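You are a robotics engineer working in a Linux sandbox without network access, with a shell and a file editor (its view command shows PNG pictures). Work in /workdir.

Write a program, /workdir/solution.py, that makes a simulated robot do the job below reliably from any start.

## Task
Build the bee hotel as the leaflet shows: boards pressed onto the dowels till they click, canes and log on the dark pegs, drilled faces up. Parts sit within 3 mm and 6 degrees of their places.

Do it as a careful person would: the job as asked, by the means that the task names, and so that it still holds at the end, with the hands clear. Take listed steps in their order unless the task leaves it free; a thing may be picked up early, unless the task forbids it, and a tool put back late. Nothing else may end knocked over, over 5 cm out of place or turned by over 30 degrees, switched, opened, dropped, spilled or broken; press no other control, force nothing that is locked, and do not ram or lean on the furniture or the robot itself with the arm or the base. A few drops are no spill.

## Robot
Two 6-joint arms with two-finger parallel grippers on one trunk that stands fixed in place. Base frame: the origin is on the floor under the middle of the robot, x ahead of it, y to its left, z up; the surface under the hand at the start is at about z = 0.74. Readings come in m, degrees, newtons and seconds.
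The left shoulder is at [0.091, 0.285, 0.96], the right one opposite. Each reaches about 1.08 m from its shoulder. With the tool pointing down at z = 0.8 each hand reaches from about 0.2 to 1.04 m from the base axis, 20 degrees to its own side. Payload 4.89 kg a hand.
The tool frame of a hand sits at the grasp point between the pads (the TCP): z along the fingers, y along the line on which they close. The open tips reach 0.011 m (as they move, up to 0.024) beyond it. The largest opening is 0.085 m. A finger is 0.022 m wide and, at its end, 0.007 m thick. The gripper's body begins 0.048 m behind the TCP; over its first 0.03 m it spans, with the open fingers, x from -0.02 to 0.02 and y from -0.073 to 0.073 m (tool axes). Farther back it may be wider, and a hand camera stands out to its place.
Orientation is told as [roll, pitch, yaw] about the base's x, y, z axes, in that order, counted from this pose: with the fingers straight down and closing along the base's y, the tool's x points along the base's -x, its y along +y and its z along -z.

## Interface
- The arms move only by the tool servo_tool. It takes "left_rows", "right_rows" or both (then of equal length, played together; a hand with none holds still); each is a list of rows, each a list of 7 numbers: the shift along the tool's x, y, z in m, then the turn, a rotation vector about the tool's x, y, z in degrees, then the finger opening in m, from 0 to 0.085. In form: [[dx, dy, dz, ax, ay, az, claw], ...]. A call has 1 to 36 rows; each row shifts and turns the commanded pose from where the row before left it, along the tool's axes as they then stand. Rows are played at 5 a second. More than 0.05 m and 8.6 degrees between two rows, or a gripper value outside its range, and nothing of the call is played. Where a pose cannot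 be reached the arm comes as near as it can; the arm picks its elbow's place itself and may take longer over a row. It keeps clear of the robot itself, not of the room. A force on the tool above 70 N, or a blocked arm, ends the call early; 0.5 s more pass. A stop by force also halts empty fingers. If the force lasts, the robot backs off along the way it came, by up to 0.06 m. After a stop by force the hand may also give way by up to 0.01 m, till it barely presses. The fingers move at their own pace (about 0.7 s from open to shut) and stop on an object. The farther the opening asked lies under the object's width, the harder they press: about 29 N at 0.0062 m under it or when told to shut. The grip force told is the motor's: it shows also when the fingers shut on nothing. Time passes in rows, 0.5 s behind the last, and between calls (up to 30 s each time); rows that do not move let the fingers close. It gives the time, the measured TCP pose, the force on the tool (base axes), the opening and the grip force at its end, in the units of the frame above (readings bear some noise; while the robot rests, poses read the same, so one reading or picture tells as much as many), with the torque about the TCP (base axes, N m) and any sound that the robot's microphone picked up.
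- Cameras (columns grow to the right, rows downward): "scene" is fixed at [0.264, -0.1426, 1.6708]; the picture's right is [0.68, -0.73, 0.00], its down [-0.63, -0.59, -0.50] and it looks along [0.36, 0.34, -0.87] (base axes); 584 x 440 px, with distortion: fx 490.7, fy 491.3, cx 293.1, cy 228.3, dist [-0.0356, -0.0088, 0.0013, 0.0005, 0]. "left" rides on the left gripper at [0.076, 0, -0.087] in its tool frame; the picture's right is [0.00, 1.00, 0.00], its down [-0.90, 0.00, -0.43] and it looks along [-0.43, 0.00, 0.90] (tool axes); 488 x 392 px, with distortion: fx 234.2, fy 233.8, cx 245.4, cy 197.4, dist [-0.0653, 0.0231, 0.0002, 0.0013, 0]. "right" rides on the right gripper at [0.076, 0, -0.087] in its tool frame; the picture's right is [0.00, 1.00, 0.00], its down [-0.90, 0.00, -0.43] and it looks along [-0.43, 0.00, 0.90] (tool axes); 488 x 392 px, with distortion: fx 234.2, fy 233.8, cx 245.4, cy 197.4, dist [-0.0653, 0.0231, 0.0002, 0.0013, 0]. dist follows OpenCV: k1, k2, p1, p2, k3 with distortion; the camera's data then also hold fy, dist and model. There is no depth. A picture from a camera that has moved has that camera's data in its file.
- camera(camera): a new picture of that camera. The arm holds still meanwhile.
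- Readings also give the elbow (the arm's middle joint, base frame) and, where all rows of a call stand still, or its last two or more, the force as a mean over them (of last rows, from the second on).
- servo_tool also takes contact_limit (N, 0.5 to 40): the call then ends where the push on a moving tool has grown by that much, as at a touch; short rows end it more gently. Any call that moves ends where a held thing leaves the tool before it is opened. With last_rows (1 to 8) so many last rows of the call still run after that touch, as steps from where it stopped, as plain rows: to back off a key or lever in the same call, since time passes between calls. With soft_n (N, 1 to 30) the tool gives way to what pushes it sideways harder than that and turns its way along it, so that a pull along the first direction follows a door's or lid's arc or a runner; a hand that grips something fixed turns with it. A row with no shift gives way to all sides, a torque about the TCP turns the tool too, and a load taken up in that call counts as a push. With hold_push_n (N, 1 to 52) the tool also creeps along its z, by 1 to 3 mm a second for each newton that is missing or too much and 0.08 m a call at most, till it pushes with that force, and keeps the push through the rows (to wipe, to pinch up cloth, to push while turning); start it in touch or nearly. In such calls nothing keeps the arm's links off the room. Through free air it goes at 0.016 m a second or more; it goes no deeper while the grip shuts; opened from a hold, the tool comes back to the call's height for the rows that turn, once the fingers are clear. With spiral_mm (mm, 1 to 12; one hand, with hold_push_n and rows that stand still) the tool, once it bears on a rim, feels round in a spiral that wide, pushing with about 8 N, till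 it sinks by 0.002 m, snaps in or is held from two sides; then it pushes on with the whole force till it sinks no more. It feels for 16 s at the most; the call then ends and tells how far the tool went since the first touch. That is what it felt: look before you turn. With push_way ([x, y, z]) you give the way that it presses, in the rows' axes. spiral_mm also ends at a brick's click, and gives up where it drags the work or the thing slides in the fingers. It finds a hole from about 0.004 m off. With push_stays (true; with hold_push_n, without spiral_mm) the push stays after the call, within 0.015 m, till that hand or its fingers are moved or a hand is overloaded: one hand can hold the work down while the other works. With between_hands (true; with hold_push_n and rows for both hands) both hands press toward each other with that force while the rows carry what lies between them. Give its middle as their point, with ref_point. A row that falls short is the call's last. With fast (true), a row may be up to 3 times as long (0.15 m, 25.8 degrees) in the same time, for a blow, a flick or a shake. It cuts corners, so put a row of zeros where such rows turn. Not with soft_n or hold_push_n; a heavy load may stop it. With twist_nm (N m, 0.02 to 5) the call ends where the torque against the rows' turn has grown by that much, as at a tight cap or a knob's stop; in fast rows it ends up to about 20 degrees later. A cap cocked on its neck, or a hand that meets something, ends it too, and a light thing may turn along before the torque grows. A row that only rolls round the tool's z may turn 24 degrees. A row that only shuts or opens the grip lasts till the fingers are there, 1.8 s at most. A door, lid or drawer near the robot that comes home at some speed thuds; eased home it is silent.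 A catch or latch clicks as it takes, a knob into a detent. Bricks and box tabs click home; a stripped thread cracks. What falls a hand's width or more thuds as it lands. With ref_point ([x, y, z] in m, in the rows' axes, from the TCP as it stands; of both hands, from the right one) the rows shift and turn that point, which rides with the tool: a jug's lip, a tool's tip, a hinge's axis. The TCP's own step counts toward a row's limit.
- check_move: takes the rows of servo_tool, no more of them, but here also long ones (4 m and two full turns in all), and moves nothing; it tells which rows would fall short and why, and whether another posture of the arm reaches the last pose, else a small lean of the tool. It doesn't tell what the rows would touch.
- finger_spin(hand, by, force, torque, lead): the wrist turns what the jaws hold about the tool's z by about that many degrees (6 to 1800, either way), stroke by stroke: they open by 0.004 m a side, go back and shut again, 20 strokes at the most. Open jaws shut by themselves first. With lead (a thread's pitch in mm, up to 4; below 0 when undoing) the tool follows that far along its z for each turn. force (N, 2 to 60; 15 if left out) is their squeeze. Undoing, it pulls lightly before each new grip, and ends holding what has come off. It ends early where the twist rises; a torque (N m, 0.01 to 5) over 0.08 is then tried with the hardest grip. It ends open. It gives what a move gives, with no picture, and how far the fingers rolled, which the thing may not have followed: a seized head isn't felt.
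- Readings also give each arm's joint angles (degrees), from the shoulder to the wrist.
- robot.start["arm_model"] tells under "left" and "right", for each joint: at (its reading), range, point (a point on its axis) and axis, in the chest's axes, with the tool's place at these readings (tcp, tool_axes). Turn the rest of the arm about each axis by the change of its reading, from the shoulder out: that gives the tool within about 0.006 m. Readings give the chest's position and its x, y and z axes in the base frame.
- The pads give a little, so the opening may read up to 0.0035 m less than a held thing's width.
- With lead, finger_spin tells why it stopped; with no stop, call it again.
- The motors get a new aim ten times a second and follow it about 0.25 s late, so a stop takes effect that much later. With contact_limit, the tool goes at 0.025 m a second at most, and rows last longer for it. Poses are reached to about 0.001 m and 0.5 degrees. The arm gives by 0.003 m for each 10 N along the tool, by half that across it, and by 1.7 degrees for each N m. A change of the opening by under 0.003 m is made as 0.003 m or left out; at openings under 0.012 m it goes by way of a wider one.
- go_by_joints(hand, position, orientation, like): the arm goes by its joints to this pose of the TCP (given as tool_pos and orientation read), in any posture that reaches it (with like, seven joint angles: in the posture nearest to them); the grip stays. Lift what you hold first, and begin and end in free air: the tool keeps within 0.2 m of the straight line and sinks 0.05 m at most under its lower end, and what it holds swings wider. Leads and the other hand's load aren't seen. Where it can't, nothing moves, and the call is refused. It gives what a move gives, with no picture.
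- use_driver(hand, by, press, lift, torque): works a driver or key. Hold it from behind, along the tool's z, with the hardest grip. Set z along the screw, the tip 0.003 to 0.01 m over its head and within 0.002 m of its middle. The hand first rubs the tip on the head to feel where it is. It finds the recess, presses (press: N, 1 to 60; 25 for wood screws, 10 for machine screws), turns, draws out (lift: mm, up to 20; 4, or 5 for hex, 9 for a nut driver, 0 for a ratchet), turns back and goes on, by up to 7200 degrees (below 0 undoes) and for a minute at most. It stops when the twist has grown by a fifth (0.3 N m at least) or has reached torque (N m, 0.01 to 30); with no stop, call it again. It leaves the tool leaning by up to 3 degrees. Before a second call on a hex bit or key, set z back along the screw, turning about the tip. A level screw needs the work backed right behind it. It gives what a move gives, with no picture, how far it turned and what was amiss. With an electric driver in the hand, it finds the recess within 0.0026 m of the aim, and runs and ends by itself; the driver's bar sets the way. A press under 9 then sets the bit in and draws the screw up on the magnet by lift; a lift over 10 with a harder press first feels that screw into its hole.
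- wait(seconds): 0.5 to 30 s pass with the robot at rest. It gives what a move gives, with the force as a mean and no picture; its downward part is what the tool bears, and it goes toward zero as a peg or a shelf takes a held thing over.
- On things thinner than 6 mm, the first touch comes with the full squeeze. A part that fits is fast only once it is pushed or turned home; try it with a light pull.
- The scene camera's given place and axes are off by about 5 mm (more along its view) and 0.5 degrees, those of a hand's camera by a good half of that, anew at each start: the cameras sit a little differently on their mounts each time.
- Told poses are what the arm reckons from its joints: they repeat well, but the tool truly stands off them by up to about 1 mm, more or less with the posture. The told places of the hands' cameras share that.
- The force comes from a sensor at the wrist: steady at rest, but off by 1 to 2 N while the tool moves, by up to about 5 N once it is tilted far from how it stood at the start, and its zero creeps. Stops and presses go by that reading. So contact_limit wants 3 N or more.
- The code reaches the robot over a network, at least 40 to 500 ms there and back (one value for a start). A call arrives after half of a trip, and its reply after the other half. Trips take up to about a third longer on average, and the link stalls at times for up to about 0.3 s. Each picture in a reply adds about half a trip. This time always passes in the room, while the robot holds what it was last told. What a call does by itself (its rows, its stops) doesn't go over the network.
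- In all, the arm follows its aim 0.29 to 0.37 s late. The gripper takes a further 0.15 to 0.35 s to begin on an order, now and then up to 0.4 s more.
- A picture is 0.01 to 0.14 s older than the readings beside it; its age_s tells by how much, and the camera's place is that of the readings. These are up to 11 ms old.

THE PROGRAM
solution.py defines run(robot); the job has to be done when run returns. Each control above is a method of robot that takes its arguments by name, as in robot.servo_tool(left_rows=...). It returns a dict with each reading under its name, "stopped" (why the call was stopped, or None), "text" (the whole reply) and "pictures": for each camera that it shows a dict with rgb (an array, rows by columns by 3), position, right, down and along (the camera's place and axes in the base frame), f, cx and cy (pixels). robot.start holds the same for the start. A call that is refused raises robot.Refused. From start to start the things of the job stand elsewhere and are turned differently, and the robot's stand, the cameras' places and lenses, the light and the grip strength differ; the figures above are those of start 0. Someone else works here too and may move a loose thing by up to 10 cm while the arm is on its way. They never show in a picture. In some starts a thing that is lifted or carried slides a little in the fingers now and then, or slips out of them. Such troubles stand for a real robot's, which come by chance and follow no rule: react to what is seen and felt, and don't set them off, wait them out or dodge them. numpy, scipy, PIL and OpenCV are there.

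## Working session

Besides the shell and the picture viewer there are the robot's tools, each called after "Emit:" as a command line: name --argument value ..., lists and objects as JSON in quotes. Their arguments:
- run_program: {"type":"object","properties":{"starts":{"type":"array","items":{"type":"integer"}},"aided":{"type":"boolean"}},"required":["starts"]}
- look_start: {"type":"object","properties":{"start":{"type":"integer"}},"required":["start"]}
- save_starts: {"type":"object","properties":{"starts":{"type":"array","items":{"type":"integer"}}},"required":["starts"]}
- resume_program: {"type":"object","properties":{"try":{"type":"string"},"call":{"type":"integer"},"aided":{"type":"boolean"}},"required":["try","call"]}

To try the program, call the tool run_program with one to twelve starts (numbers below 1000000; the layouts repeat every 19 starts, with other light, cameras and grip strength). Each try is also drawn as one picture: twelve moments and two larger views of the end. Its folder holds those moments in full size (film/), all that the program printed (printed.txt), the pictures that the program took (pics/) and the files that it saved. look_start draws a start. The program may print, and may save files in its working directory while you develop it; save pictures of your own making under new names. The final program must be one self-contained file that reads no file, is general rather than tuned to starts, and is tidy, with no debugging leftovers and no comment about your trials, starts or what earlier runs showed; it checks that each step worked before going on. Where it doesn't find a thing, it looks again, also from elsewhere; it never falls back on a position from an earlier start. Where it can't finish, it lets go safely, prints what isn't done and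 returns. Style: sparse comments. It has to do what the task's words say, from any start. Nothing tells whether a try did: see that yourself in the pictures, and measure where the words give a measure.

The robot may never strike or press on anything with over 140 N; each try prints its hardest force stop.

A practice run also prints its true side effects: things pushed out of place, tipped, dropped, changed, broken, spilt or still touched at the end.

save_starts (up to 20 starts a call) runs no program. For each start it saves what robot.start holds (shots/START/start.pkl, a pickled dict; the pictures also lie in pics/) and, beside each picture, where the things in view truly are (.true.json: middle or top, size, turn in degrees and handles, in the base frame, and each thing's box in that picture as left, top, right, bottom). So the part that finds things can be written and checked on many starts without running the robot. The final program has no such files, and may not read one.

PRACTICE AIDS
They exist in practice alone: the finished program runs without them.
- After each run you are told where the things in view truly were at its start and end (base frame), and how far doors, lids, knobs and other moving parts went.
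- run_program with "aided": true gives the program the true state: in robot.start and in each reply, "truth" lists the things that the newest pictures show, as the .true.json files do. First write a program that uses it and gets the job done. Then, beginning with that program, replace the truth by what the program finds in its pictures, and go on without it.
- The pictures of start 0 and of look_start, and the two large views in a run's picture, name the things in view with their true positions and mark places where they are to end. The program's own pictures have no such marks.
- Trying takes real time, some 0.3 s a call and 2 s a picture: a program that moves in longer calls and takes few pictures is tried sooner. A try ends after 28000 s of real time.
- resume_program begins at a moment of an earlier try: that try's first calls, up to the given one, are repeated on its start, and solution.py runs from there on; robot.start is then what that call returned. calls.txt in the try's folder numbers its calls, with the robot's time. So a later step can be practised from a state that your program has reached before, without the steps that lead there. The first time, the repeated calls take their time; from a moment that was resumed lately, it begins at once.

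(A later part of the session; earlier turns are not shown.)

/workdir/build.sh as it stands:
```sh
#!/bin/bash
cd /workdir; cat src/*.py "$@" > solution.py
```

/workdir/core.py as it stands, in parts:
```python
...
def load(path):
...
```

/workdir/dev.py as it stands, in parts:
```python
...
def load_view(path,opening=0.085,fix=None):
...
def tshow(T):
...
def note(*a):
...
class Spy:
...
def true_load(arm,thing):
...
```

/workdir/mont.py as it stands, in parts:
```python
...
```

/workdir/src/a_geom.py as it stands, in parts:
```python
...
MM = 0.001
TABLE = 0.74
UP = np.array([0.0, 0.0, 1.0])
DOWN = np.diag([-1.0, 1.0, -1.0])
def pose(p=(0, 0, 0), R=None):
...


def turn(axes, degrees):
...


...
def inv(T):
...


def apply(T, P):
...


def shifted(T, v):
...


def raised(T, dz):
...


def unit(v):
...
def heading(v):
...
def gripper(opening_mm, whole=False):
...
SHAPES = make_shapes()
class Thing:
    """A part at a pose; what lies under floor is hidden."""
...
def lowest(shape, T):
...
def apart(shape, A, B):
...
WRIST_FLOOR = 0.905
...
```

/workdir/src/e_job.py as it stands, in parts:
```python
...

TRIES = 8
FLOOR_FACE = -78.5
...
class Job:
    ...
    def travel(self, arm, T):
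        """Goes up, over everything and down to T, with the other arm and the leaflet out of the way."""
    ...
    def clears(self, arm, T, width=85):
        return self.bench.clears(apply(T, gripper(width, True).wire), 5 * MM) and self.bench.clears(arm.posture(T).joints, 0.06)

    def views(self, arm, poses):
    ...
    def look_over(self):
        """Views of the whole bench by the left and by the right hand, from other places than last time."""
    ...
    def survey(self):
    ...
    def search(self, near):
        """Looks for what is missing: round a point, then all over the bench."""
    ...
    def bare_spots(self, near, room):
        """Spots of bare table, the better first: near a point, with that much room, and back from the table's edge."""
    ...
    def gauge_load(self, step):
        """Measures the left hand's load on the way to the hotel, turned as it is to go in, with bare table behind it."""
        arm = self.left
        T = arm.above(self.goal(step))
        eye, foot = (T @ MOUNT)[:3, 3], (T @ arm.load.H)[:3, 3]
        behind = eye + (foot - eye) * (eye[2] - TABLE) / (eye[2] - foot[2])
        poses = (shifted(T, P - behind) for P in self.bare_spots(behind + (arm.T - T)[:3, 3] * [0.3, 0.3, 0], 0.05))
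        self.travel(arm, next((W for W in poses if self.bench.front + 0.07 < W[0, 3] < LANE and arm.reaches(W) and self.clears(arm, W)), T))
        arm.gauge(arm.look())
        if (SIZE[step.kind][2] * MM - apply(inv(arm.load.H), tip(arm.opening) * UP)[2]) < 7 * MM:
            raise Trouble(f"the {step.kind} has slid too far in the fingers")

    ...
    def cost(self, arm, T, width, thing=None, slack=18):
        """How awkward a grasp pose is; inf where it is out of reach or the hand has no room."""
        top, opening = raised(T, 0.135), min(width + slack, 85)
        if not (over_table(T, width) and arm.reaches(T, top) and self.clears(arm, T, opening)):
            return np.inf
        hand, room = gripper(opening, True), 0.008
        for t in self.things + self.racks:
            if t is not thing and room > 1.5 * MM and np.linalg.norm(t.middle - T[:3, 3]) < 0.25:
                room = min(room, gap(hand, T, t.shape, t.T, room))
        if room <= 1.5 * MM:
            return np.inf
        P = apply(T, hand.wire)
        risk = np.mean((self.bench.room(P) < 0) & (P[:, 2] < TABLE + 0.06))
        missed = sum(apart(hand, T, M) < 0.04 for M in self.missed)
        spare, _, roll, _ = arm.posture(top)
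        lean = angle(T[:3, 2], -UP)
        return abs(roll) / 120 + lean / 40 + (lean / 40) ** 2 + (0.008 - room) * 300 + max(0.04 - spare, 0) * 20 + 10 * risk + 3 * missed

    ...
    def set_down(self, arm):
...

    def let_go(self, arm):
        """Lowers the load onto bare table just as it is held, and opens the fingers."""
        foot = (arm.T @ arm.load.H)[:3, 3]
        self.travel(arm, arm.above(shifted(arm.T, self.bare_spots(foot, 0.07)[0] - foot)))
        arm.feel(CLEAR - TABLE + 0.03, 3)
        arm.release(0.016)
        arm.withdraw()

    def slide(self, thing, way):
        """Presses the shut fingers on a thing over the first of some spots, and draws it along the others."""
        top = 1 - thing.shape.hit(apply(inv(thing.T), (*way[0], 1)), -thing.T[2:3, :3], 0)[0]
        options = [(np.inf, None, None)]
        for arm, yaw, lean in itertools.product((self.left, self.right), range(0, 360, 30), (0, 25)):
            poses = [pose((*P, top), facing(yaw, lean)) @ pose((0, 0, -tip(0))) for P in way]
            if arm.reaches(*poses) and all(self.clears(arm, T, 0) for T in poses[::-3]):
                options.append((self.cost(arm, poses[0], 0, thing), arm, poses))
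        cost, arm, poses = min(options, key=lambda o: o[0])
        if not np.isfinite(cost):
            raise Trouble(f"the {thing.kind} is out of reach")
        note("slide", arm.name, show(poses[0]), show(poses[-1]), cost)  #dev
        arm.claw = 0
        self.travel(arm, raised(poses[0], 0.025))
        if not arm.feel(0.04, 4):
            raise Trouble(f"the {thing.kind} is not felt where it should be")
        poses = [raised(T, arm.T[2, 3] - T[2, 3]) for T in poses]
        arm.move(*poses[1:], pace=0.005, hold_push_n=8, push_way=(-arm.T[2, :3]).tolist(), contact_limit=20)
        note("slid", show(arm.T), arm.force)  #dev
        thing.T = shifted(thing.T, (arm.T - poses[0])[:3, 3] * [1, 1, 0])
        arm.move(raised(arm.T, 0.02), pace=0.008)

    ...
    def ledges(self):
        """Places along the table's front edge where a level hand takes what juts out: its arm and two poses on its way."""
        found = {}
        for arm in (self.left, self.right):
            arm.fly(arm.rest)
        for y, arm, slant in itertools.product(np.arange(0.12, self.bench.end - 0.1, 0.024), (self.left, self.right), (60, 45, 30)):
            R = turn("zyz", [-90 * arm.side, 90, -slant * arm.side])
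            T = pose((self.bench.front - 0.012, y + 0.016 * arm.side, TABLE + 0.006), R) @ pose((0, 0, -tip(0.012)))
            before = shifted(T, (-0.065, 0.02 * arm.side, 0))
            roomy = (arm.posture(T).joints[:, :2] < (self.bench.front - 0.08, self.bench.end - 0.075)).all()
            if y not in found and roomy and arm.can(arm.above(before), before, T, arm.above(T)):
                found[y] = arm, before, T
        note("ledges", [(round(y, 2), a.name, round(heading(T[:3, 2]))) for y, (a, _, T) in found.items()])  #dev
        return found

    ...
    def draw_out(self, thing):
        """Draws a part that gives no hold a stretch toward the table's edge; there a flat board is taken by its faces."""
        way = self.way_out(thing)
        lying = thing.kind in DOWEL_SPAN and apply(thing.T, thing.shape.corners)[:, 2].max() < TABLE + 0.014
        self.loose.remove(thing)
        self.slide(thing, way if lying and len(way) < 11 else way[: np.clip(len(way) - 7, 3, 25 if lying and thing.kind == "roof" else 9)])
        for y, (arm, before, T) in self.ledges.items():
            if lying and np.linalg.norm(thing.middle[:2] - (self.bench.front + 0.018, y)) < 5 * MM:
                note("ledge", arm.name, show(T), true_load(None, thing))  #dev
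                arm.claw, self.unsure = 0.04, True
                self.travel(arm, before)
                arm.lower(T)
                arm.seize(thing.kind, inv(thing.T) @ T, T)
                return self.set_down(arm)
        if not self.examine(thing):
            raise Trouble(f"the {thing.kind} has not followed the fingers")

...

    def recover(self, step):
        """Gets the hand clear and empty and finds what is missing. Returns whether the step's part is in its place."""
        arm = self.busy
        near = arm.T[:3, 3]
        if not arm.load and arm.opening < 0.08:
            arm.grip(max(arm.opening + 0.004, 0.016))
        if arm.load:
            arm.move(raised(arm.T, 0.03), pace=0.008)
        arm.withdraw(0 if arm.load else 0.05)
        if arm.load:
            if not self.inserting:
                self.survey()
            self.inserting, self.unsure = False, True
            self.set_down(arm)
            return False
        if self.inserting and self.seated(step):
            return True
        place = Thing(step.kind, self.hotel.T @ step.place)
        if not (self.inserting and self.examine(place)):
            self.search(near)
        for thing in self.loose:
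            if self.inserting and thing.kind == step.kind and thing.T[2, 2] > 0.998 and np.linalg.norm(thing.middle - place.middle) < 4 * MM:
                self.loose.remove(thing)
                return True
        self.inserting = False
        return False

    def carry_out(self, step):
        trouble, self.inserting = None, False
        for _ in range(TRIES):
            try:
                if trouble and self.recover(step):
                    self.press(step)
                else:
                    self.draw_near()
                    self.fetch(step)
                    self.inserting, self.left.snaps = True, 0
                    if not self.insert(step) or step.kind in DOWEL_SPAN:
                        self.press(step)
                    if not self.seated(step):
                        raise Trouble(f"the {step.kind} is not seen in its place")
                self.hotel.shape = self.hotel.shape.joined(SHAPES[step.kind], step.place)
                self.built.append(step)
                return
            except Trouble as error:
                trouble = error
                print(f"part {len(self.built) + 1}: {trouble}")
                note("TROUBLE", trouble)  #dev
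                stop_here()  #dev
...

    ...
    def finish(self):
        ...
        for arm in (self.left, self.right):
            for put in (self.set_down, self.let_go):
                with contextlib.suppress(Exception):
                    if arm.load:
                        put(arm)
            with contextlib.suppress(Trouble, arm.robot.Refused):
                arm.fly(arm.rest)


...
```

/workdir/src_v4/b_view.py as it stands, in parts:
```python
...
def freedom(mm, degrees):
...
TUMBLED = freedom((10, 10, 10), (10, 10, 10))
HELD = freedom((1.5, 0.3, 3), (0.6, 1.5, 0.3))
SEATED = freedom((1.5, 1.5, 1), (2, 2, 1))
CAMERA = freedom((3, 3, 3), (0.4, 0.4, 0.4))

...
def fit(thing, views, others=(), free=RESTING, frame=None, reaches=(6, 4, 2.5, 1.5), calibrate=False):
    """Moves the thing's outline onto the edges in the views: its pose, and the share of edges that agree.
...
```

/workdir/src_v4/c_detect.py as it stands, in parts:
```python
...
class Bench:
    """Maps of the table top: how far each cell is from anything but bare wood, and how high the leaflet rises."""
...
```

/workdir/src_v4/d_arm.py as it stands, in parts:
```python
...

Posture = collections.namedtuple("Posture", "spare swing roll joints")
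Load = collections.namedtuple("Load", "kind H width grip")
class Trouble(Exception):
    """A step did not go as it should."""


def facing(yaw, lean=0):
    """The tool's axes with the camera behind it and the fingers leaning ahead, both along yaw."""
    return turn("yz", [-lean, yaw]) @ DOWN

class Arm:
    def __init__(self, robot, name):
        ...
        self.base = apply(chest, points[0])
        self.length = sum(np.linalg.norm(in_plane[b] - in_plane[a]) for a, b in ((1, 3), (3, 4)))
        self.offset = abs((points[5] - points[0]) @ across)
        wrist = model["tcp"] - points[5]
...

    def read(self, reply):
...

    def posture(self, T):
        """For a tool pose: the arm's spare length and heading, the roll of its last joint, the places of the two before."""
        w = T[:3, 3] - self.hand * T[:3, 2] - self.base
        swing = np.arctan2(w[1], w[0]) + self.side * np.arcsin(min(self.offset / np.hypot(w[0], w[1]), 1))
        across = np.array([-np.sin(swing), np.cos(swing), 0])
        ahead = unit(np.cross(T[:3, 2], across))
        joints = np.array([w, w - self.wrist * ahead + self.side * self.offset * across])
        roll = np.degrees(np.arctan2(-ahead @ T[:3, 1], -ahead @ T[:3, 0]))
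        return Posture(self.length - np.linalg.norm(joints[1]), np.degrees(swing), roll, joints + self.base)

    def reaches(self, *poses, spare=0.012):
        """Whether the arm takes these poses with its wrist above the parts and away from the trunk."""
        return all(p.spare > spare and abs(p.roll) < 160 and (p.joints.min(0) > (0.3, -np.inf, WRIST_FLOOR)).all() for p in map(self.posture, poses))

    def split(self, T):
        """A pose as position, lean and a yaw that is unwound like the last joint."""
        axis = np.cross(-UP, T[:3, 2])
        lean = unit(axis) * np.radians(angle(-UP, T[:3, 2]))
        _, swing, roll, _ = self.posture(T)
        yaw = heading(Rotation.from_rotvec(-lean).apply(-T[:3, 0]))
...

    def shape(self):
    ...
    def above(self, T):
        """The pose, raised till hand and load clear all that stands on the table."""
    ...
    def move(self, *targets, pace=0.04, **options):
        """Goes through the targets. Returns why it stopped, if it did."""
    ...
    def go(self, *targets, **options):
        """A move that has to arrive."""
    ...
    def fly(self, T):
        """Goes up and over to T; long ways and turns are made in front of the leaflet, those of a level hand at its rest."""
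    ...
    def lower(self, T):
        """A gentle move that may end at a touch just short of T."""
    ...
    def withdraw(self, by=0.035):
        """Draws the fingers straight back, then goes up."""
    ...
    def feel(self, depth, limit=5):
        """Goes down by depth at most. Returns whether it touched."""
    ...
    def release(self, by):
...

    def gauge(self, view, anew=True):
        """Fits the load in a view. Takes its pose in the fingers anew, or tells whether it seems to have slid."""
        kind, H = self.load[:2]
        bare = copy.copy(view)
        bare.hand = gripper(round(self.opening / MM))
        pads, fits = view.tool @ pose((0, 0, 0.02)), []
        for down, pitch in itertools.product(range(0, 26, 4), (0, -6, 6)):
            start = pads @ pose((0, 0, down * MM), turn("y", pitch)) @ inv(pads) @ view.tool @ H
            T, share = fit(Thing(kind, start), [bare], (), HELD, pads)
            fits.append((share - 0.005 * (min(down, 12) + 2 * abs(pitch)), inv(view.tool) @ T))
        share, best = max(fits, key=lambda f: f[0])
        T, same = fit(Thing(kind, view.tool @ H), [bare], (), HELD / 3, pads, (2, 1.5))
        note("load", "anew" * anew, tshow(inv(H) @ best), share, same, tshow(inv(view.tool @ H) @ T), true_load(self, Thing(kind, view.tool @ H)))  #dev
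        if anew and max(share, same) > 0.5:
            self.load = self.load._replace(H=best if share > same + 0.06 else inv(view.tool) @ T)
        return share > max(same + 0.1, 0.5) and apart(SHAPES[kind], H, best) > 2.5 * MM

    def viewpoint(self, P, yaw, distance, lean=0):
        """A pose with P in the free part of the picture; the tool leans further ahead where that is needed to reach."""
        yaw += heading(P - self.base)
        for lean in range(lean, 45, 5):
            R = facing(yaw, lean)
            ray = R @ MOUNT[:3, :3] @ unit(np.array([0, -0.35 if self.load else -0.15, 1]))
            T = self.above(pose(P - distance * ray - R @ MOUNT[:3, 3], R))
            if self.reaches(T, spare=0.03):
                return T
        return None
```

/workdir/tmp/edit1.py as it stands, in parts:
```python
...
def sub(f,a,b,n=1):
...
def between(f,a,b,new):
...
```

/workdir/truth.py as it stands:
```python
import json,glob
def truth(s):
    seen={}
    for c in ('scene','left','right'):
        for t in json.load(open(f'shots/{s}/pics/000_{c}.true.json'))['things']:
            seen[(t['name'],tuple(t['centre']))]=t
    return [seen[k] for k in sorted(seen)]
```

View /workdir/runs/037_start1002/film.png

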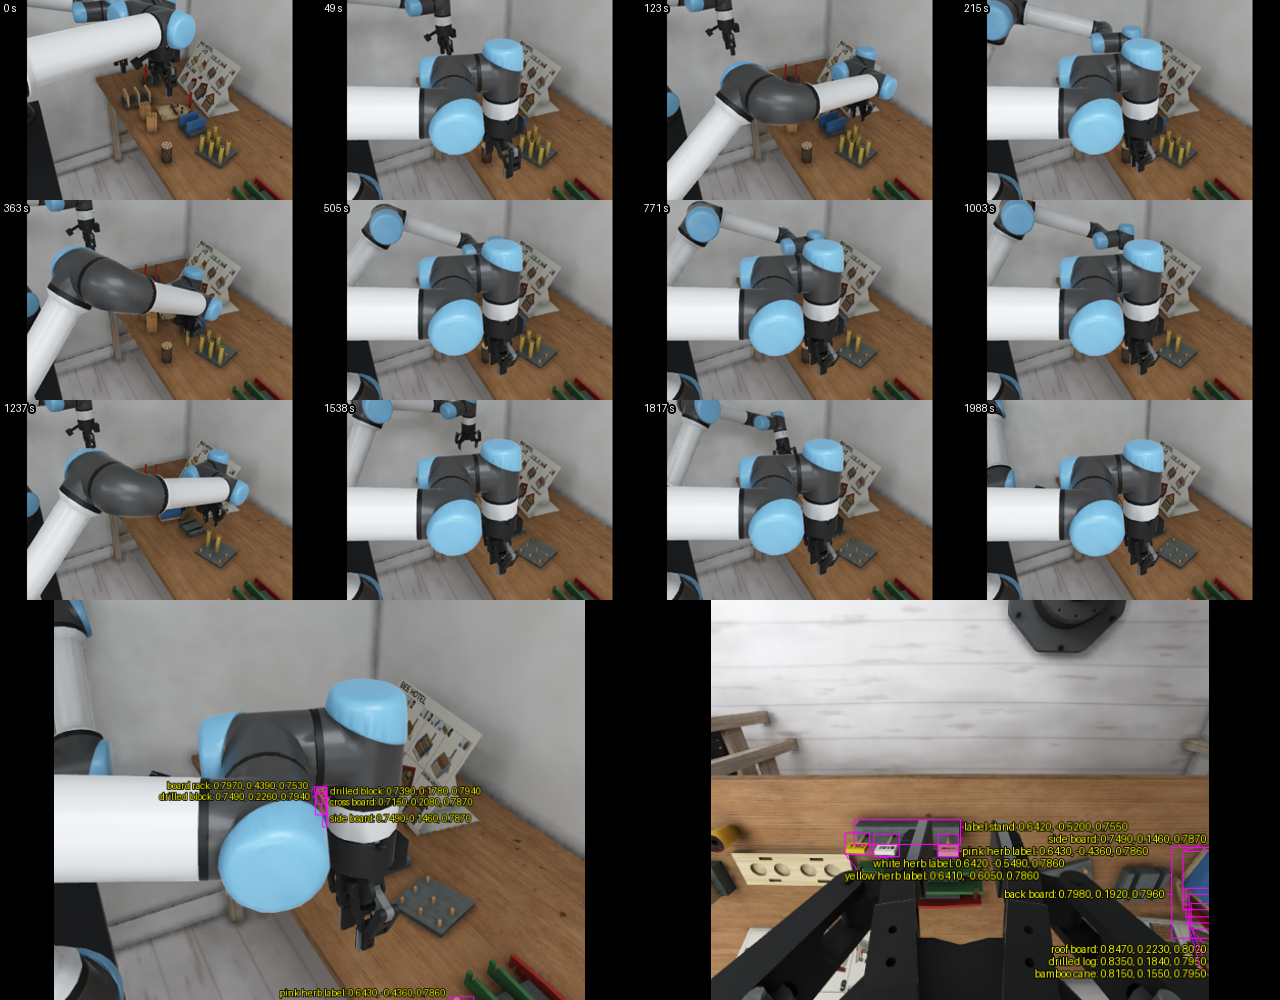

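```bash
cd /workdir; export OMP_NUM_THREADS=1 OPENBLAS_NUM_THREADS=1; cat t53.py; cat t56.py; cat t60.py; cat lib.py; python3 - <<'EOF'
import pickle,glob,numpy as np
s=pickle.load(open(sorted(glob.glob('shots/*/start.pkl'))[0],'rb'))
m=s['arm_model']['left']
np.set_printoptions(precision=4,suppress=True)
for k in m: print(k,np.array(m[k]))
print(s['left_elbow'],s['chest position'])
EOF
```

```text
from lib import *
import lib; lib.note=lambda *a:None
class R:
    def __init__(s,n): s.start=pickle.load(open(f'shots/{n}/start.pkl','rb'))
def load_job(d,k):
    job=Job(R(int(d.split('start')[1])%19)); lib.RESUME=f'{d}/state_{k:02d}.pkl'; restore(job); return job
def P6(x,y,z,a,b,c): return pose(np.array([x,y,z])*MM,turn('xyz',[a,b,c]))
def draw(job,extra=(),out='tmp/m.png',way=()):
    b=job.bench; im=np.uint8(np.clip(128+b.rooms*2000,0,255)); im=cv2.cvtColor(im,cv2.COLOR_GRAY2BGR); im[b.heights>0,0]=255
    for t,c in [(t,(0,0,255)) for t in job.things]+[(t,(0,160,0)) for t in job.racks]+[(t,(0,200,255)) for t in extra]:
        for p in (apply(t.T,t.shape.wire)[:,:2]-BENCH[0])/CELL: cv2.circle(im,(int(p[1]),int(p[0])),1,c,-1)
    for P in way:
        p=(P-BENCH[0])/CELL; cv2.circle(im,(int(p[1]),int(p[0])),3,(255,0,255),-1)
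    cv2.imwrite(out,im[::-1,::-1])
def board_cases():
    for name,k,T,known,racks,bench in pickle.load(open('tmp/boards.pkl','rb')):
        job=Job(R(int(name.split('.')[0]))); b=job.bench=Bench.__new__(Bench); b.rooms,b.heights,b.front,b.end=bench; b.cells=grid(BENCH,TABLE,CELL)
        job.hotel=Thing(*known[0]); job.loose=[Thing(*t) for t in known[1:]]; job.racks=[Thing(*t) for t in racks]
        yield name,job,Thing(k,T)
if __name__=='__main__':
    ims=[]
    for name,job,th in board_cases():
        if th.upright: continue
        job.loose.append(th); t0=time.time(); way=job.way_out(th); t1=time.time()
        g=job.grasps([th],[job.left,job.right],all_grips(th.kind)); print(name,th.kind,len(way),'%.1f %.1f'%(t1-t0,time.time()-t1),[round(x.cost,1) for x in g[:2]])
        draw(job,[th],way=way); im=cv2.imread('tmp/m.png')[60:,:700]; cv2.putText(im,'%s %s slope %.0f %s'%(name,th.kind,90-abs(90-angle(th.T[:3,1],UP)),bool(g)),(10,30),0,1,(0,0,255),2); ims.append(cv2.resize(im,None,fx=.55,fy=.55,interpolation=cv2.INTER_AREA))
    while len(ims)%5: ims.append(ims[0]*0)
    cv2.imwrite('tmp/m.png',np.vstack([np.hstack(ims[i:i+5]) for i in range(0,len(ims),5)]))
from lib import *
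import pickle
class R: start=pickle.load(open('shots/20/start.pkl','rb'))
arms={n:Arm(R,n) for n in ('left','right')}
print(arms['left'].hand,arms['left'].wrist,arms['left'].offset)
for name,front,p,e in [('right',.435,(412,347.2,746),(90,0,150)),('right',.535,(511,467.2,746),(90,0,150)),('left',.5815,(557.5,348.8,746),(-90,0,-150)),('left',.5335,(500.7,652,746),(-90,0,-120)),('left',.484,(460,468.8,746),(-90,0,-150))]:
    T=pose(np.array(p)*MM,turn('xyz',e))
    print(name,front,np.round(arms[name].posture(T).joints,3),np.round(arms[name].posture(T).joints[:,0]-front,3))
for front in (.435,.5,.585):
  for y in (.15,.25,.35,.45,.55,.65):
    o=[]
    for arm in arms.values():
      for slant in (60,45,30):
            Rr = turn("zyz", [-90 * arm.side, 90, -slant * arm.side])
            T = pose((front - 0.012, y + 0.016 * arm.side, TABLE + 0.006), Rr) @ pose((0, 0, -tip(0.012)))
            p=arm.posture(T); o.append('%s%d %.3f(%.2f)'%(arm.name[0],slant,p.joints[:,0].max()-front,p.spare))
    print(front,y,*o)
from lib import *
import lib; lib.note=lambda *a:None
d='runs/036_start1003/pics/'
ims=[]
LOOSE=freedom((10,0.5,10),(0.6,10,0.3))
for n in (455,458,461,474,480):
    v=load_view(d+f'{n}_left.png',0.012)
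    v.fix[:]=0; v.fix[:]=np.eye(4)
    H=inv(hold('side',28,14)); pads=v.tool@pose((0,0,0.02)); fits=[]; t0=time.time()
    for down,pitch in itertools.product((0,10,20),range(-90,91,10)):
        start=pads@pose((0,0,down*MM),turn('y',pitch))@inv(pads)@v.tool@H
        T,s=fit(Thing('side',start),[v],(),freedom((10,2,10),(0.6,10,0.3)),pads,(14,10,7,4,2.5,1.5)); fits.append((s,T,down,pitch))
    fits.sort(key=lambda f:-f[0]); print(n,time.time()-t0)
    for s,T,dn,p in fits[:5]: print('  ',round(s,2),dn,p,tshow(inv(pads)@T@inv(v.tool@H)@pads),'lowest %.3f'%lowest(SHAPES['side'],T))
    ims.append(overlay(v,[Thing('side',fits[0][1])],3,crop=(150,60,340,392)))
cv2.imwrite('tmp/m.png',cv2.resize(np.hstack(ims),None,fx=.5,fy=.5,interpolation=cv2.INTER_AREA))
import glob as _g
for _f in sorted(_g.glob('/workdir/src/*.py'))+['/workdir/dev.py']: exec(compile(open(_f).read(),_f,'exec'))
from mont import mont
from truth import truth
import glob,time,pickle
np.set_printoptions(suppress=True,precision=4,linewidth=160)
at [-12.87  -6.94   0.   109.92 102.91  89.97 -12.92]
range [[-170.  170.]
 [ -95.  112.]
 [   0.    0.]
 [   2.  164.]
 [ -66.  273.]
 [-170.  170.]
 [-175.  175.]]
point [[0.06   0.42   0.    ]
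 [0.0907 0.2855 0.    ]
 [0.0907 0.2855 0.    ]
 [0.0115 0.4017 0.4219]
 [0.3839 0.4868 0.3338]
 [0.4122 0.363  0.3338]
 [0.5096 0.3852 0.2337]]
axis [[ 0.      0.     -1.    ]
 [-0.2227  0.9749  0.    ]
 [ 0.      0.      0.    ]
 [-0.2227  0.9749  0.    ]
 [ 0.2227 -0.9749  0.    ]
 [ 0.9749  0.2227 -0.0013]
 [ 0.0011  0.0008  1.    ]]
slides [False False False False False False False]
tcp [0.5094 0.3851 0.0916]
tool_axes [[-1.      0.001   0.0011]
 [ 0.001   1.     -0.0008]
 [-0.0011 -0.0008 -1.    ]]
[0.012, 0.402, 1.382] [0.0001, 0.0, 0.96]
```

```bash
cd /workdir; export OMP_NUM_THREADS=1 OPENBLAS_NUM_THREADS=1; cat > t61.py <<'EOF'
from lib import *
import lib; lib.note=lambda *a:None
import re
for s in range(1000,1012):
    d=f'runs/036_start{s}/pics/'
    fs=sorted(glob.glob(d+'*.png'),key=lambda f:int(re.findall(r'(\d+)_',f.split('/')[-1])[0]))
    fs=[f for f in fs if not f.split('/')[-1].startswith('000')][:10]
    b=Bench([load_view(f) for f in fs]); print(s,s%19,round(b.front,3),round(b.end,3))
EOF
python3 t61.py; grep -l "leant" runs/*/log.txt | head -30
```

```text
1000 12 0.583 0.77
1001 13 0.432 0.682
1002 14 0.532 0.775
1003 15 0.581 0.816
1004 16 0.53 0.82
1005 17 0.532 0.868
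1006 18 0.532 0.721
1007 0 0.484 0.866
1008 1 0.534 0.816
1009 2 0.532 0.775
1010 3 0.484 0.872
1011 4 0.535 0.821
runs/023_start13/log.txt
runs/033_start39/log.txt
runs/033_start51/log.txt
runs/034_start51/log.txt
runs/034_start56/log.txt
```

```bash
cd /workdir; for f in $(grep -l "leant" runs/*/log.txt); do echo == $f; grep -B3 -m2 "leant" $f | cut -c1-260; done
```

```text
== runs/023_start13/log.txt
      > 3.6 left ['the left forearm leant on something, up to 50 N', 'stops so far: 1', 'stopped in row 15 (left hand): the arm was blocked (forearm on something outside); the commanded pose is now t']
      > 5.4 left ['the left forearm leant on something, up to 70 N', 'hardest press of base, trunk or arm so far: 69 N', 'stops so far: 2', 'stopped in row 2 (left hand): the arm was blocked (forearm on something outside); the commanded pose is now th']
== runs/033_start39/log.txt
stock cross [674.6 429.7 748.2 | -0.02 -0.02 91.32] 0.966
stock cross [614.7 428.4 748.2 | -0.03 -0.01 91.05] 0.978
stray roof [657.9 662.9 745.8 | -89.99 -0.16 -116.35] 0.988 true [-0.4 -0.2  0.1] tilt 90
      > 169.1 left ['the left forearm leant on something, up to 70 N', 'hardest press of base, trunk or arm so far: 69 N', 'stops so far: 1', 'stopped in row 26 (left hand): the arm was blocked (forearm on something outside); the commanded pose is now t']
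TROUBLE the left hand did not get where it should: stopped in row 26 (left hand): the arm was blocked (forearm on something outside); the commanded pose is now the measured one
      > 171.3 left ['the left forearm leant on something, up to 63 N', 'hardest press of base, trunk or arm so far: 69 N', 'stops so far: 2', 'stopped in row 7 (left hand): the arm was blocked (forearm on something outside); the commanded pose is now th']
== runs/033_start51/log.txt
stock cross [651.1 256.5 747.7 | -0.02 -0.02 92.22] 0.943
stock cross [591.1 254.1 747.8 | -0.04 -0.00 92.36] 0.893
stray roof [754.1 434.7 748.0 | -0.09 -0.15 62.82] 0.841 true [0.3 0.2 0. ] tilt 0
      > 161.9 left ['the left forearm leant on something, up to 74 N', 'hardest press of base, trunk or arm so far: 74 N', 'stops so far: 1', 'stopped in row 27 (left hand): the arm was blocked (forearm on something outside); the commanded pose is now t']
TROUBLE the left hand did not get where it should: stopped in row 27 (left hand): the arm was blocked (forearm on something outside); the commanded pose is now the measured one
      > 164.0 left ['the left forearm leant on something, up to 64 N', 'hardest press of base, trunk or arm so far: 74 N', 'stops so far: 1']
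== runs/034_start51/log.txt
      > 296.4 left ['stopped in row 9 (left hand): the force on the tool changed by as much as was asked; the commanded pose now li']
slid [455.3 383.6 775.7 | -179.80 0.50 -179.90] [ 4.4 -0.5  8.2]
ledge right [412.0 347.2 746.0 | 90.00 0.00 150.00] 
      > 322.5 right ['the right forearm leant on something, up to 76 N', 'hardest press of base, trunk or arm so far: 71 N', 'stops so far: 1', 'stopped in row 7 (right hand): the arm was blocked (forearm on something outside); the commanded pose is now t']
TROUBLE the right hand met something on its way down
      > 324.2 right ['the right forearm leant on something, up to 26 N', 'hardest press of base, trunk or arm so far: 71 N', 'stops so far: 1']
== runs/034_start56/log.txt
slid [554.0 504.8 775.7 | -179.60 0.40 -149.90] [ 3.7 -0.1  8.8]
ledge right [511.0 467.2 746.0 | 90.00 0.00 150.00] 
gripped 12.0 [-6.6 -3.1  0.5]
      > 351.1 right ['the right forearm leant on something, up to 51 N', 'hardest press of base, trunk or arm so far: 50 N']
TROUBLE the right hand did not get where it should: None
      > 352.4 right ['the right forearm leant on something, up to 76 N', 'hardest press of base, trunk or arm so far: 73 N', 'stops so far: 1', 'stopped in row 3 (right hand): the arm was blocked (forearm on something outside); the commanded pose is now t']
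```

```bash
cd /workdir; export OMP_NUM_THREADS=1 OPENBLAS_NUM_THREADS=1; rm -rf src_v5; cp -r src src_v5; cat tmp/edit1.py; grep -h "^load" runs/03[0-5]*/log.txt | python3 -c "
import sys,re,numpy as np
v=[]
for l in sys.stdin:
    m=re.search(r'\] ([\d.]+) ([\d.]+) \[',l)
    if m: v.append(max(float(m[1]),float(m[2])))
v=np.array(v); print(len(v),np.percentile(v,[0.5,1,2,5,10,25,50]),(v<0.55).sum(),(v<0.65).sum())
"; grep "^load" runs/03[0-5]*/log.txt | python3 -c "
import sys,re
for l in sys.stdin:
    m=re.search(r'\] ([\d.]+) ([\d.]+) \[',l)
    if m and max(float(m[1]),float(m[2]))<0.62: print(l.strip()[:200])
" | head -40
```

```text
import re
def sub(f,a,b,n=1):
    s=open(f).read(); assert s.count(a)>=1,(f,a); assert n!=1 or s.count(a)==1,(f,a,s.count(a)); open(f,'w').write(s.replace(a,b))
def between(f,a,b,new):
    s=open(f).read(); i=s.index(a); j=s.index(b,i); open(f,'w').write(s[:i]+new+s[j:])
A,B,C,D,E=['src/'+n for n in ('a_geom.py','b_view.py','c_detect.py','d_arm.py','e_job.py')]
966 [0.611075 0.6716   0.6985   0.752    0.787    0.858    0.918   ] 4 8
runs/034_start45/log.txt:load anew [-0.16 -0.26 6.56 | -0.00 -7.96 0.14] 0.538 0.446 [-0.17 -0.01 -0.24 | -0.01 0.07 0.04] true [-12.4   0.    3.9] tilt 178
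runs/034_start47/log.txt:load anew [-0.77 0.13 3.51 | -0.10 0.51 -0.23] 0.541 0.549 [-0.34 0.09 1.40 | -0.00 0.16 -0.07] true [12.  -0.1  4.9] tilt 4
runs/034_start49/log.txt:load anew [-3.30 -0.24 0.58 | -0.35 -0.52 -0.08] 0.543 0.471 [-0.06 -0.12 -0.21 | -0.04 -0.15 -0.04] true [-12.1  -0.9  -0.3] tilt 89
runs/035_start58/log.txt:load  [1.92 0.49 -0.70 | 0.43 -0.91 -0.00] 0.601 0.613 [0.64 0.14 -0.10 | 0.12 -0.38 0.00] true [-21.6  -0.5 -22.9] tilt 0
runs/035_start60/log.txt:load anew [-5.31 -0.07 -0.54 | -0.03 3.07 0.03] 0.499 0.488 [0.46 0.00 -0.64 | -0.02 -0.09 -0.01]
runs/035_start63/log.txt:load anew [-0.19 -0.19 1.56 | -0.22 -0.17 -0.16] 0.602 0.528 [-0.30 -0.12 0.19 | -0.09 -0.13 -0.00] true [-0.9 -0.8 14.4] tilt 89
```

```bash
cd /workdir; export OMP_NUM_THREADS=1 OPENBLAS_NUM_THREADS=1; cat > tmp/e2.py <<'EOF'
exec(open('tmp/edit1.py').read())
sub(B,'''HELD = freedom((1.5, 0.3, 3), (0.6, 1.5, 0.3))
''','''HELD = freedom((1.5, 0.3, 3), (0.6, 1.5, 0.3))
SWUNG = freedom((10, 2, 10), (0.6, 10, 0.3))
''')
sub(D,'''    """A step did not go as it should."""
''','''    """A step did not go as it should."""


class Slid(Trouble):
    """A load is no longer held as it has to be."""
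''')
sub(D,'"spare swing roll joints"','"spare swing roll wrist elbow"')
sub(D,'''        self.length = sum(np.linalg.norm(in_plane[b] - in_plane[a]) for a, b in ((1, 3), (3, 4)))
''','''        self.links = [np.linalg.norm(in_plane[b] - in_plane[a]) for a, b in ((1, 3), (3, 4))]
''')
between(D,'    def posture(self, T):','    def split(self, T):','''    def posture(self, T):
        """For a tool pose: the arm's spare length and heading, the roll of its last joint, the places of those before."""
        w = T[:3, 3] - self.hand * T[:3, 2] - self.base
        swing = np.arctan2(w[1], w[0]) + self.side * np.arcsin(min(self.offset / np.hypot(w[0], w[1]), 1))
        across = np.array([-np.sin(swing), np.cos(swing), 0])
        ahead = unit(np.cross(T[:3, 2], across))
        end = w - self.wrist * ahead + self.side * self.offset * across
        roll = np.degrees(np.arctan2(-ahead @ T[:3, 1], -ahead @ T[:3, 0]))
        (upper, fore), span = self.links, np.linalg.norm(end)
        along = min((upper**2 - fore**2 + span**2) / (2 * span), upper)
        elbow = (along * end + np.sqrt(upper**2 - along**2) * np.cross(end, across)) / span
        return Posture(upper + fore - span, np.degrees(swing), roll, self.base + [w, end], self.base + elbow)

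    def reaches(self, *poses, spare=0.012):
        """Whether the arm takes these poses with its wrist above the parts and away from the trunk."""
        return all(p.spare > spare and abs(p.roll) < 160 and (p.wrist.min(0) > (0.3, -np.inf, WRIST_FLOOR)).all() for p in map(self.posture, poses))

''')
sub(D,'_, swing, roll, _ = self.posture(T)','swing, roll = self.posture(T)[1:3]')
between(D,'    def gauge(self, view, anew=True):','    def viewpoint(','''    def gauge(self, view, anew=True):
        """Fits the load in a view. Takes its pose in the fingers anew, or tells whether it seems to have slid."""
        kind, H = self.load[:2]
        bare, pads = copy.copy(view), view.tool @ pose((0, 0, 0.02))
        bare.hand = gripper(round(self.opening / MM))

        def best(downs, pitches, free, reaches):
            fits = []
            for down, pitch in itertools.product(downs, pitches):
                start = pads @ pose((0, 0, down * MM), turn("y", pitch)) @ inv(pads) @ view.tool @ H
                T, share = fit(Thing(kind, start), [bare], (), free, pads, reaches)
                fits.append((share - 0.005 * (min(down, 12) + min(2 * abs(pitch), 12)), inv(view.tool) @ T))
            return max(fits, key=lambda f: f[0])

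        same, kept = best((0,), (0,), HELD / 3, (2, 1.5))
        share, slid = best(range(0, 26, 4), (0, -6, 6), HELD, (6, 4, 2.5, 1.5))
        note("load", "anew" * anew, tshow(inv(H) @ slid), share, same, tshow(inv(H) @ kept), true_load(self, Thing(kind, view.tool @ H)))  #dev
        if max(share, same) < 0.62:
            wide, swung = best((0, 10, 20), range(-90, 91, 10), SWUNG, (14, 10, 7, 4, 2.5, 1.5))
            note("wide", tshow(inv(H) @ swung), wide, true_load(self, Thing(kind, view.tool @ swung)))  #dev
            if wide > max(share, same, 0.4) + 0.15:
                self.load = self.load._replace(H=swung, grip=inv(swung))
                raise Slid(f"the {kind} has swung round in the fingers")
        if anew and max(share, same) > 0.5:
            self.load = self.load._replace(H=slid if share > same + 0.06 else kept)
        return share > max(same + 0.1, 0.5) and apart(SHAPES[kind], H, slid) > 2.5 * MM

''')
sub(E,'''        return self.bench.clears(apply(T, gripper(width, True).wire), 5 * MM) and self.bench.clears(arm.posture(T).joints, 0.06)
''','''        return self.bench.clears(apply(T, gripper(width, True).wire), 5 * MM) and self.bench.clears(np.vstack(arm.posture(T)[3:]), 0.06)
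''')
sub(E,'spare, _, roll, _ = arm.posture(top)','spare, _, roll = arm.posture(top)[:3]')
sub(E,'raise Trouble(f"the {step.kind} has slid too far in the fingers")','raise Slid(f"the {step.kind} has slid too far in the fingers")')
between(E,'    def let_go(self, arm):','    def slide(self','''    def let_go(self, arm):
        """Lowers the load onto bare table just as it is held, and opens the fingers."""
        middle = apply(arm.T @ arm.load.H, SHAPES[arm.load.kind].middle) * [1, 1, 0] + TABLE * UP
        poses = (shifted(arm.T, P - middle) for P in self.bare_spots(middle, 0.07))
        self.travel(arm, arm.above(next((T for T in poses if arm.posture(T).spare > 0.02 and self.clears(arm, T)), arm.T)))
        arm.feel(lowest(arm.shape(), arm.T) - TABLE + 0.03, 3)
        arm.release(0.016)
        arm.withdraw()

    def unload(self, arm):
        """Sets the load down in good order; where that fails, it is let go on the table all the same."""
        try:
            self.set_down(arm)
        except Trouble:
            if arm.load:
                arm.withdraw(0)
                self.let_go(arm)
            raise

''')
sub(E,'''            roomy = (arm.posture(T).joints[:, :2] < (self.bench.front - 0.08, self.bench.end - 0.075)).all()
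''','''            joints = np.vstack(arm.posture(before)[3:])
            roomy = arm.posture(T).wrist[:, 0].max() < self.bench.front - 0.08 and joints[:, 1].max() < self.bench.end - 0.06
''')
sub(E,'''        for y, (arm, before, T) in self.ledges.items():
            if lying and np.linalg.norm(thing.middle[:2] - (self.bench.front + 0.018, y)) < 5 * MM:
''','''        for y in self.ledges:
            if lying and np.linalg.norm(thing.middle[:2] - (self.bench.front + 0.018, y)) < 5 * MM:
                arm, before, T = self.ledges.pop(y)
''')
sub(E,'''    def recover(self, step):''','''    def recover(self, step, trouble):''')
sub(E,'''            if not self.inserting:
                self.survey()
            self.inserting, self.unsure = False, True
            self.set_down(arm)
''','''            if not self.inserting and not isinstance(trouble, Slid):
                self.survey()
            self.inserting, self.unsure = False, True
            self.unload(arm)
''')
sub(E,'if trouble and self.recover(step):','if trouble and self.recover(step, trouble):')
sub(E,'''            for put in (self.set_down, self.let_go):
                with contextlib.suppress(Exception):
                    if arm.load:
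                        put(arm)
''','''            with contextlib.suppress(Exception):
                if arm.load:
                    self.unload(arm)
''')
sub(E,'TRIES = 8','TRIES = 10')
EOF
python3 tmp/e2.py; grep -n "joints\|\.length" src/*.py; cat > t62.py <<'EOF'
from lib import *
import lib; lib.note=lambda *a:None
class R: start=pickle.load(open('shots/20/start.pkl','rb'))
for n in ('left','right'):
    a=Arm(R,n); print(a.posture(a.T).elbow,R.start[n+'_elbow'])
a=Arm(R,'left'); print(a.posture(pose((.436,.5507,.7486),turn('xyz',(-90.2,-.3,60))@DOWN)))
EOF
python3 t62.py
```

```text
src/e_job.py:368:            joints = np.vstack(arm.posture(before)[3:])
src/e_job.py:369:            roomy = arm.posture(T).wrist[:, 0].max() < self.bench.front - 0.08 and joints[:, 1].max() < self.bench.end - 0.06
[0.1082 0.4287 1.3822] [0.109, 0.422, 1.382]
[ 0.0511 -0.4213  1.3849] [0.05, -0.4141, 1.3849]
Posture(spare=np.float64(0.5233617151370824), swing=np.float64(82.87970404533733), roll=np.float64(-90.77389397225896), wrist=array([[0.2263, 0.6718, 0.7478],
       [0.0935, 0.6893, 0.8477]]), elbow=array([0.0999, 0.7404, 1.2363]))
```

```bash
cd /workdir; export OMP_NUM_THREADS=1 OPENBLAS_NUM_THREADS=1; cat > tmp/e2.py <<'EOF'
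exec(open('tmp/edit1.py').read())
sub(E,'''        except Trouble:
            if arm.load:
                arm.withdraw(0)
                self.let_go(arm)
            raise
''','''        finally:
            if arm.load:
                arm.withdraw(0)
                self.let_go(arm)
''')
EOF
python3 tmp/e2.py; cat > tmp/x.py <<'EOF'

def run(robot):
    robot=Spy(robot); job=Job(robot); job.look_over(); note('front',job.bench.front,'end',job.bench.end)
    L=list(job.ledges.items()); bad=[]
    keep=[l for k,l in enumerate(L) if k in (0,len(L)-1) or k==len(L)//2 or (l[1][0],round(heading(l[1][2][:3,2])))!=(L[k-1][1][0],round(heading(L[k-1][1][2][:3,2]))) or (l[1][0],round(heading(l[1][2][:3,2])))!=(L[k+1][1][0],round(heading(L[k+1][1][2][:3,2])))]
    for y,(arm,before,T) in keep:
        note('try',round(y,3),arm.name,round(heading(T[:3,2])),np.round(arm.posture(before).elbow,3))
        try:
            arm.claw=0.04; job.travel(arm,before); arm.lower(T); arm.go(raised(arm.T,0.03),pace=0.008); arm.go(arm.above(arm.T)); arm.fly(arm.rest)
        except Trouble as e:
            note('TROUBLE',e); bad.append((round(y,3),arm.name)); arm.move(raised(arm.T,0.1),pace=0.01); arm.fly(arm.rest)
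    print(len(L),len(keep),bad)
EOF
./build.sh dev.py tmp/x.py
```

```text
(no output)
```

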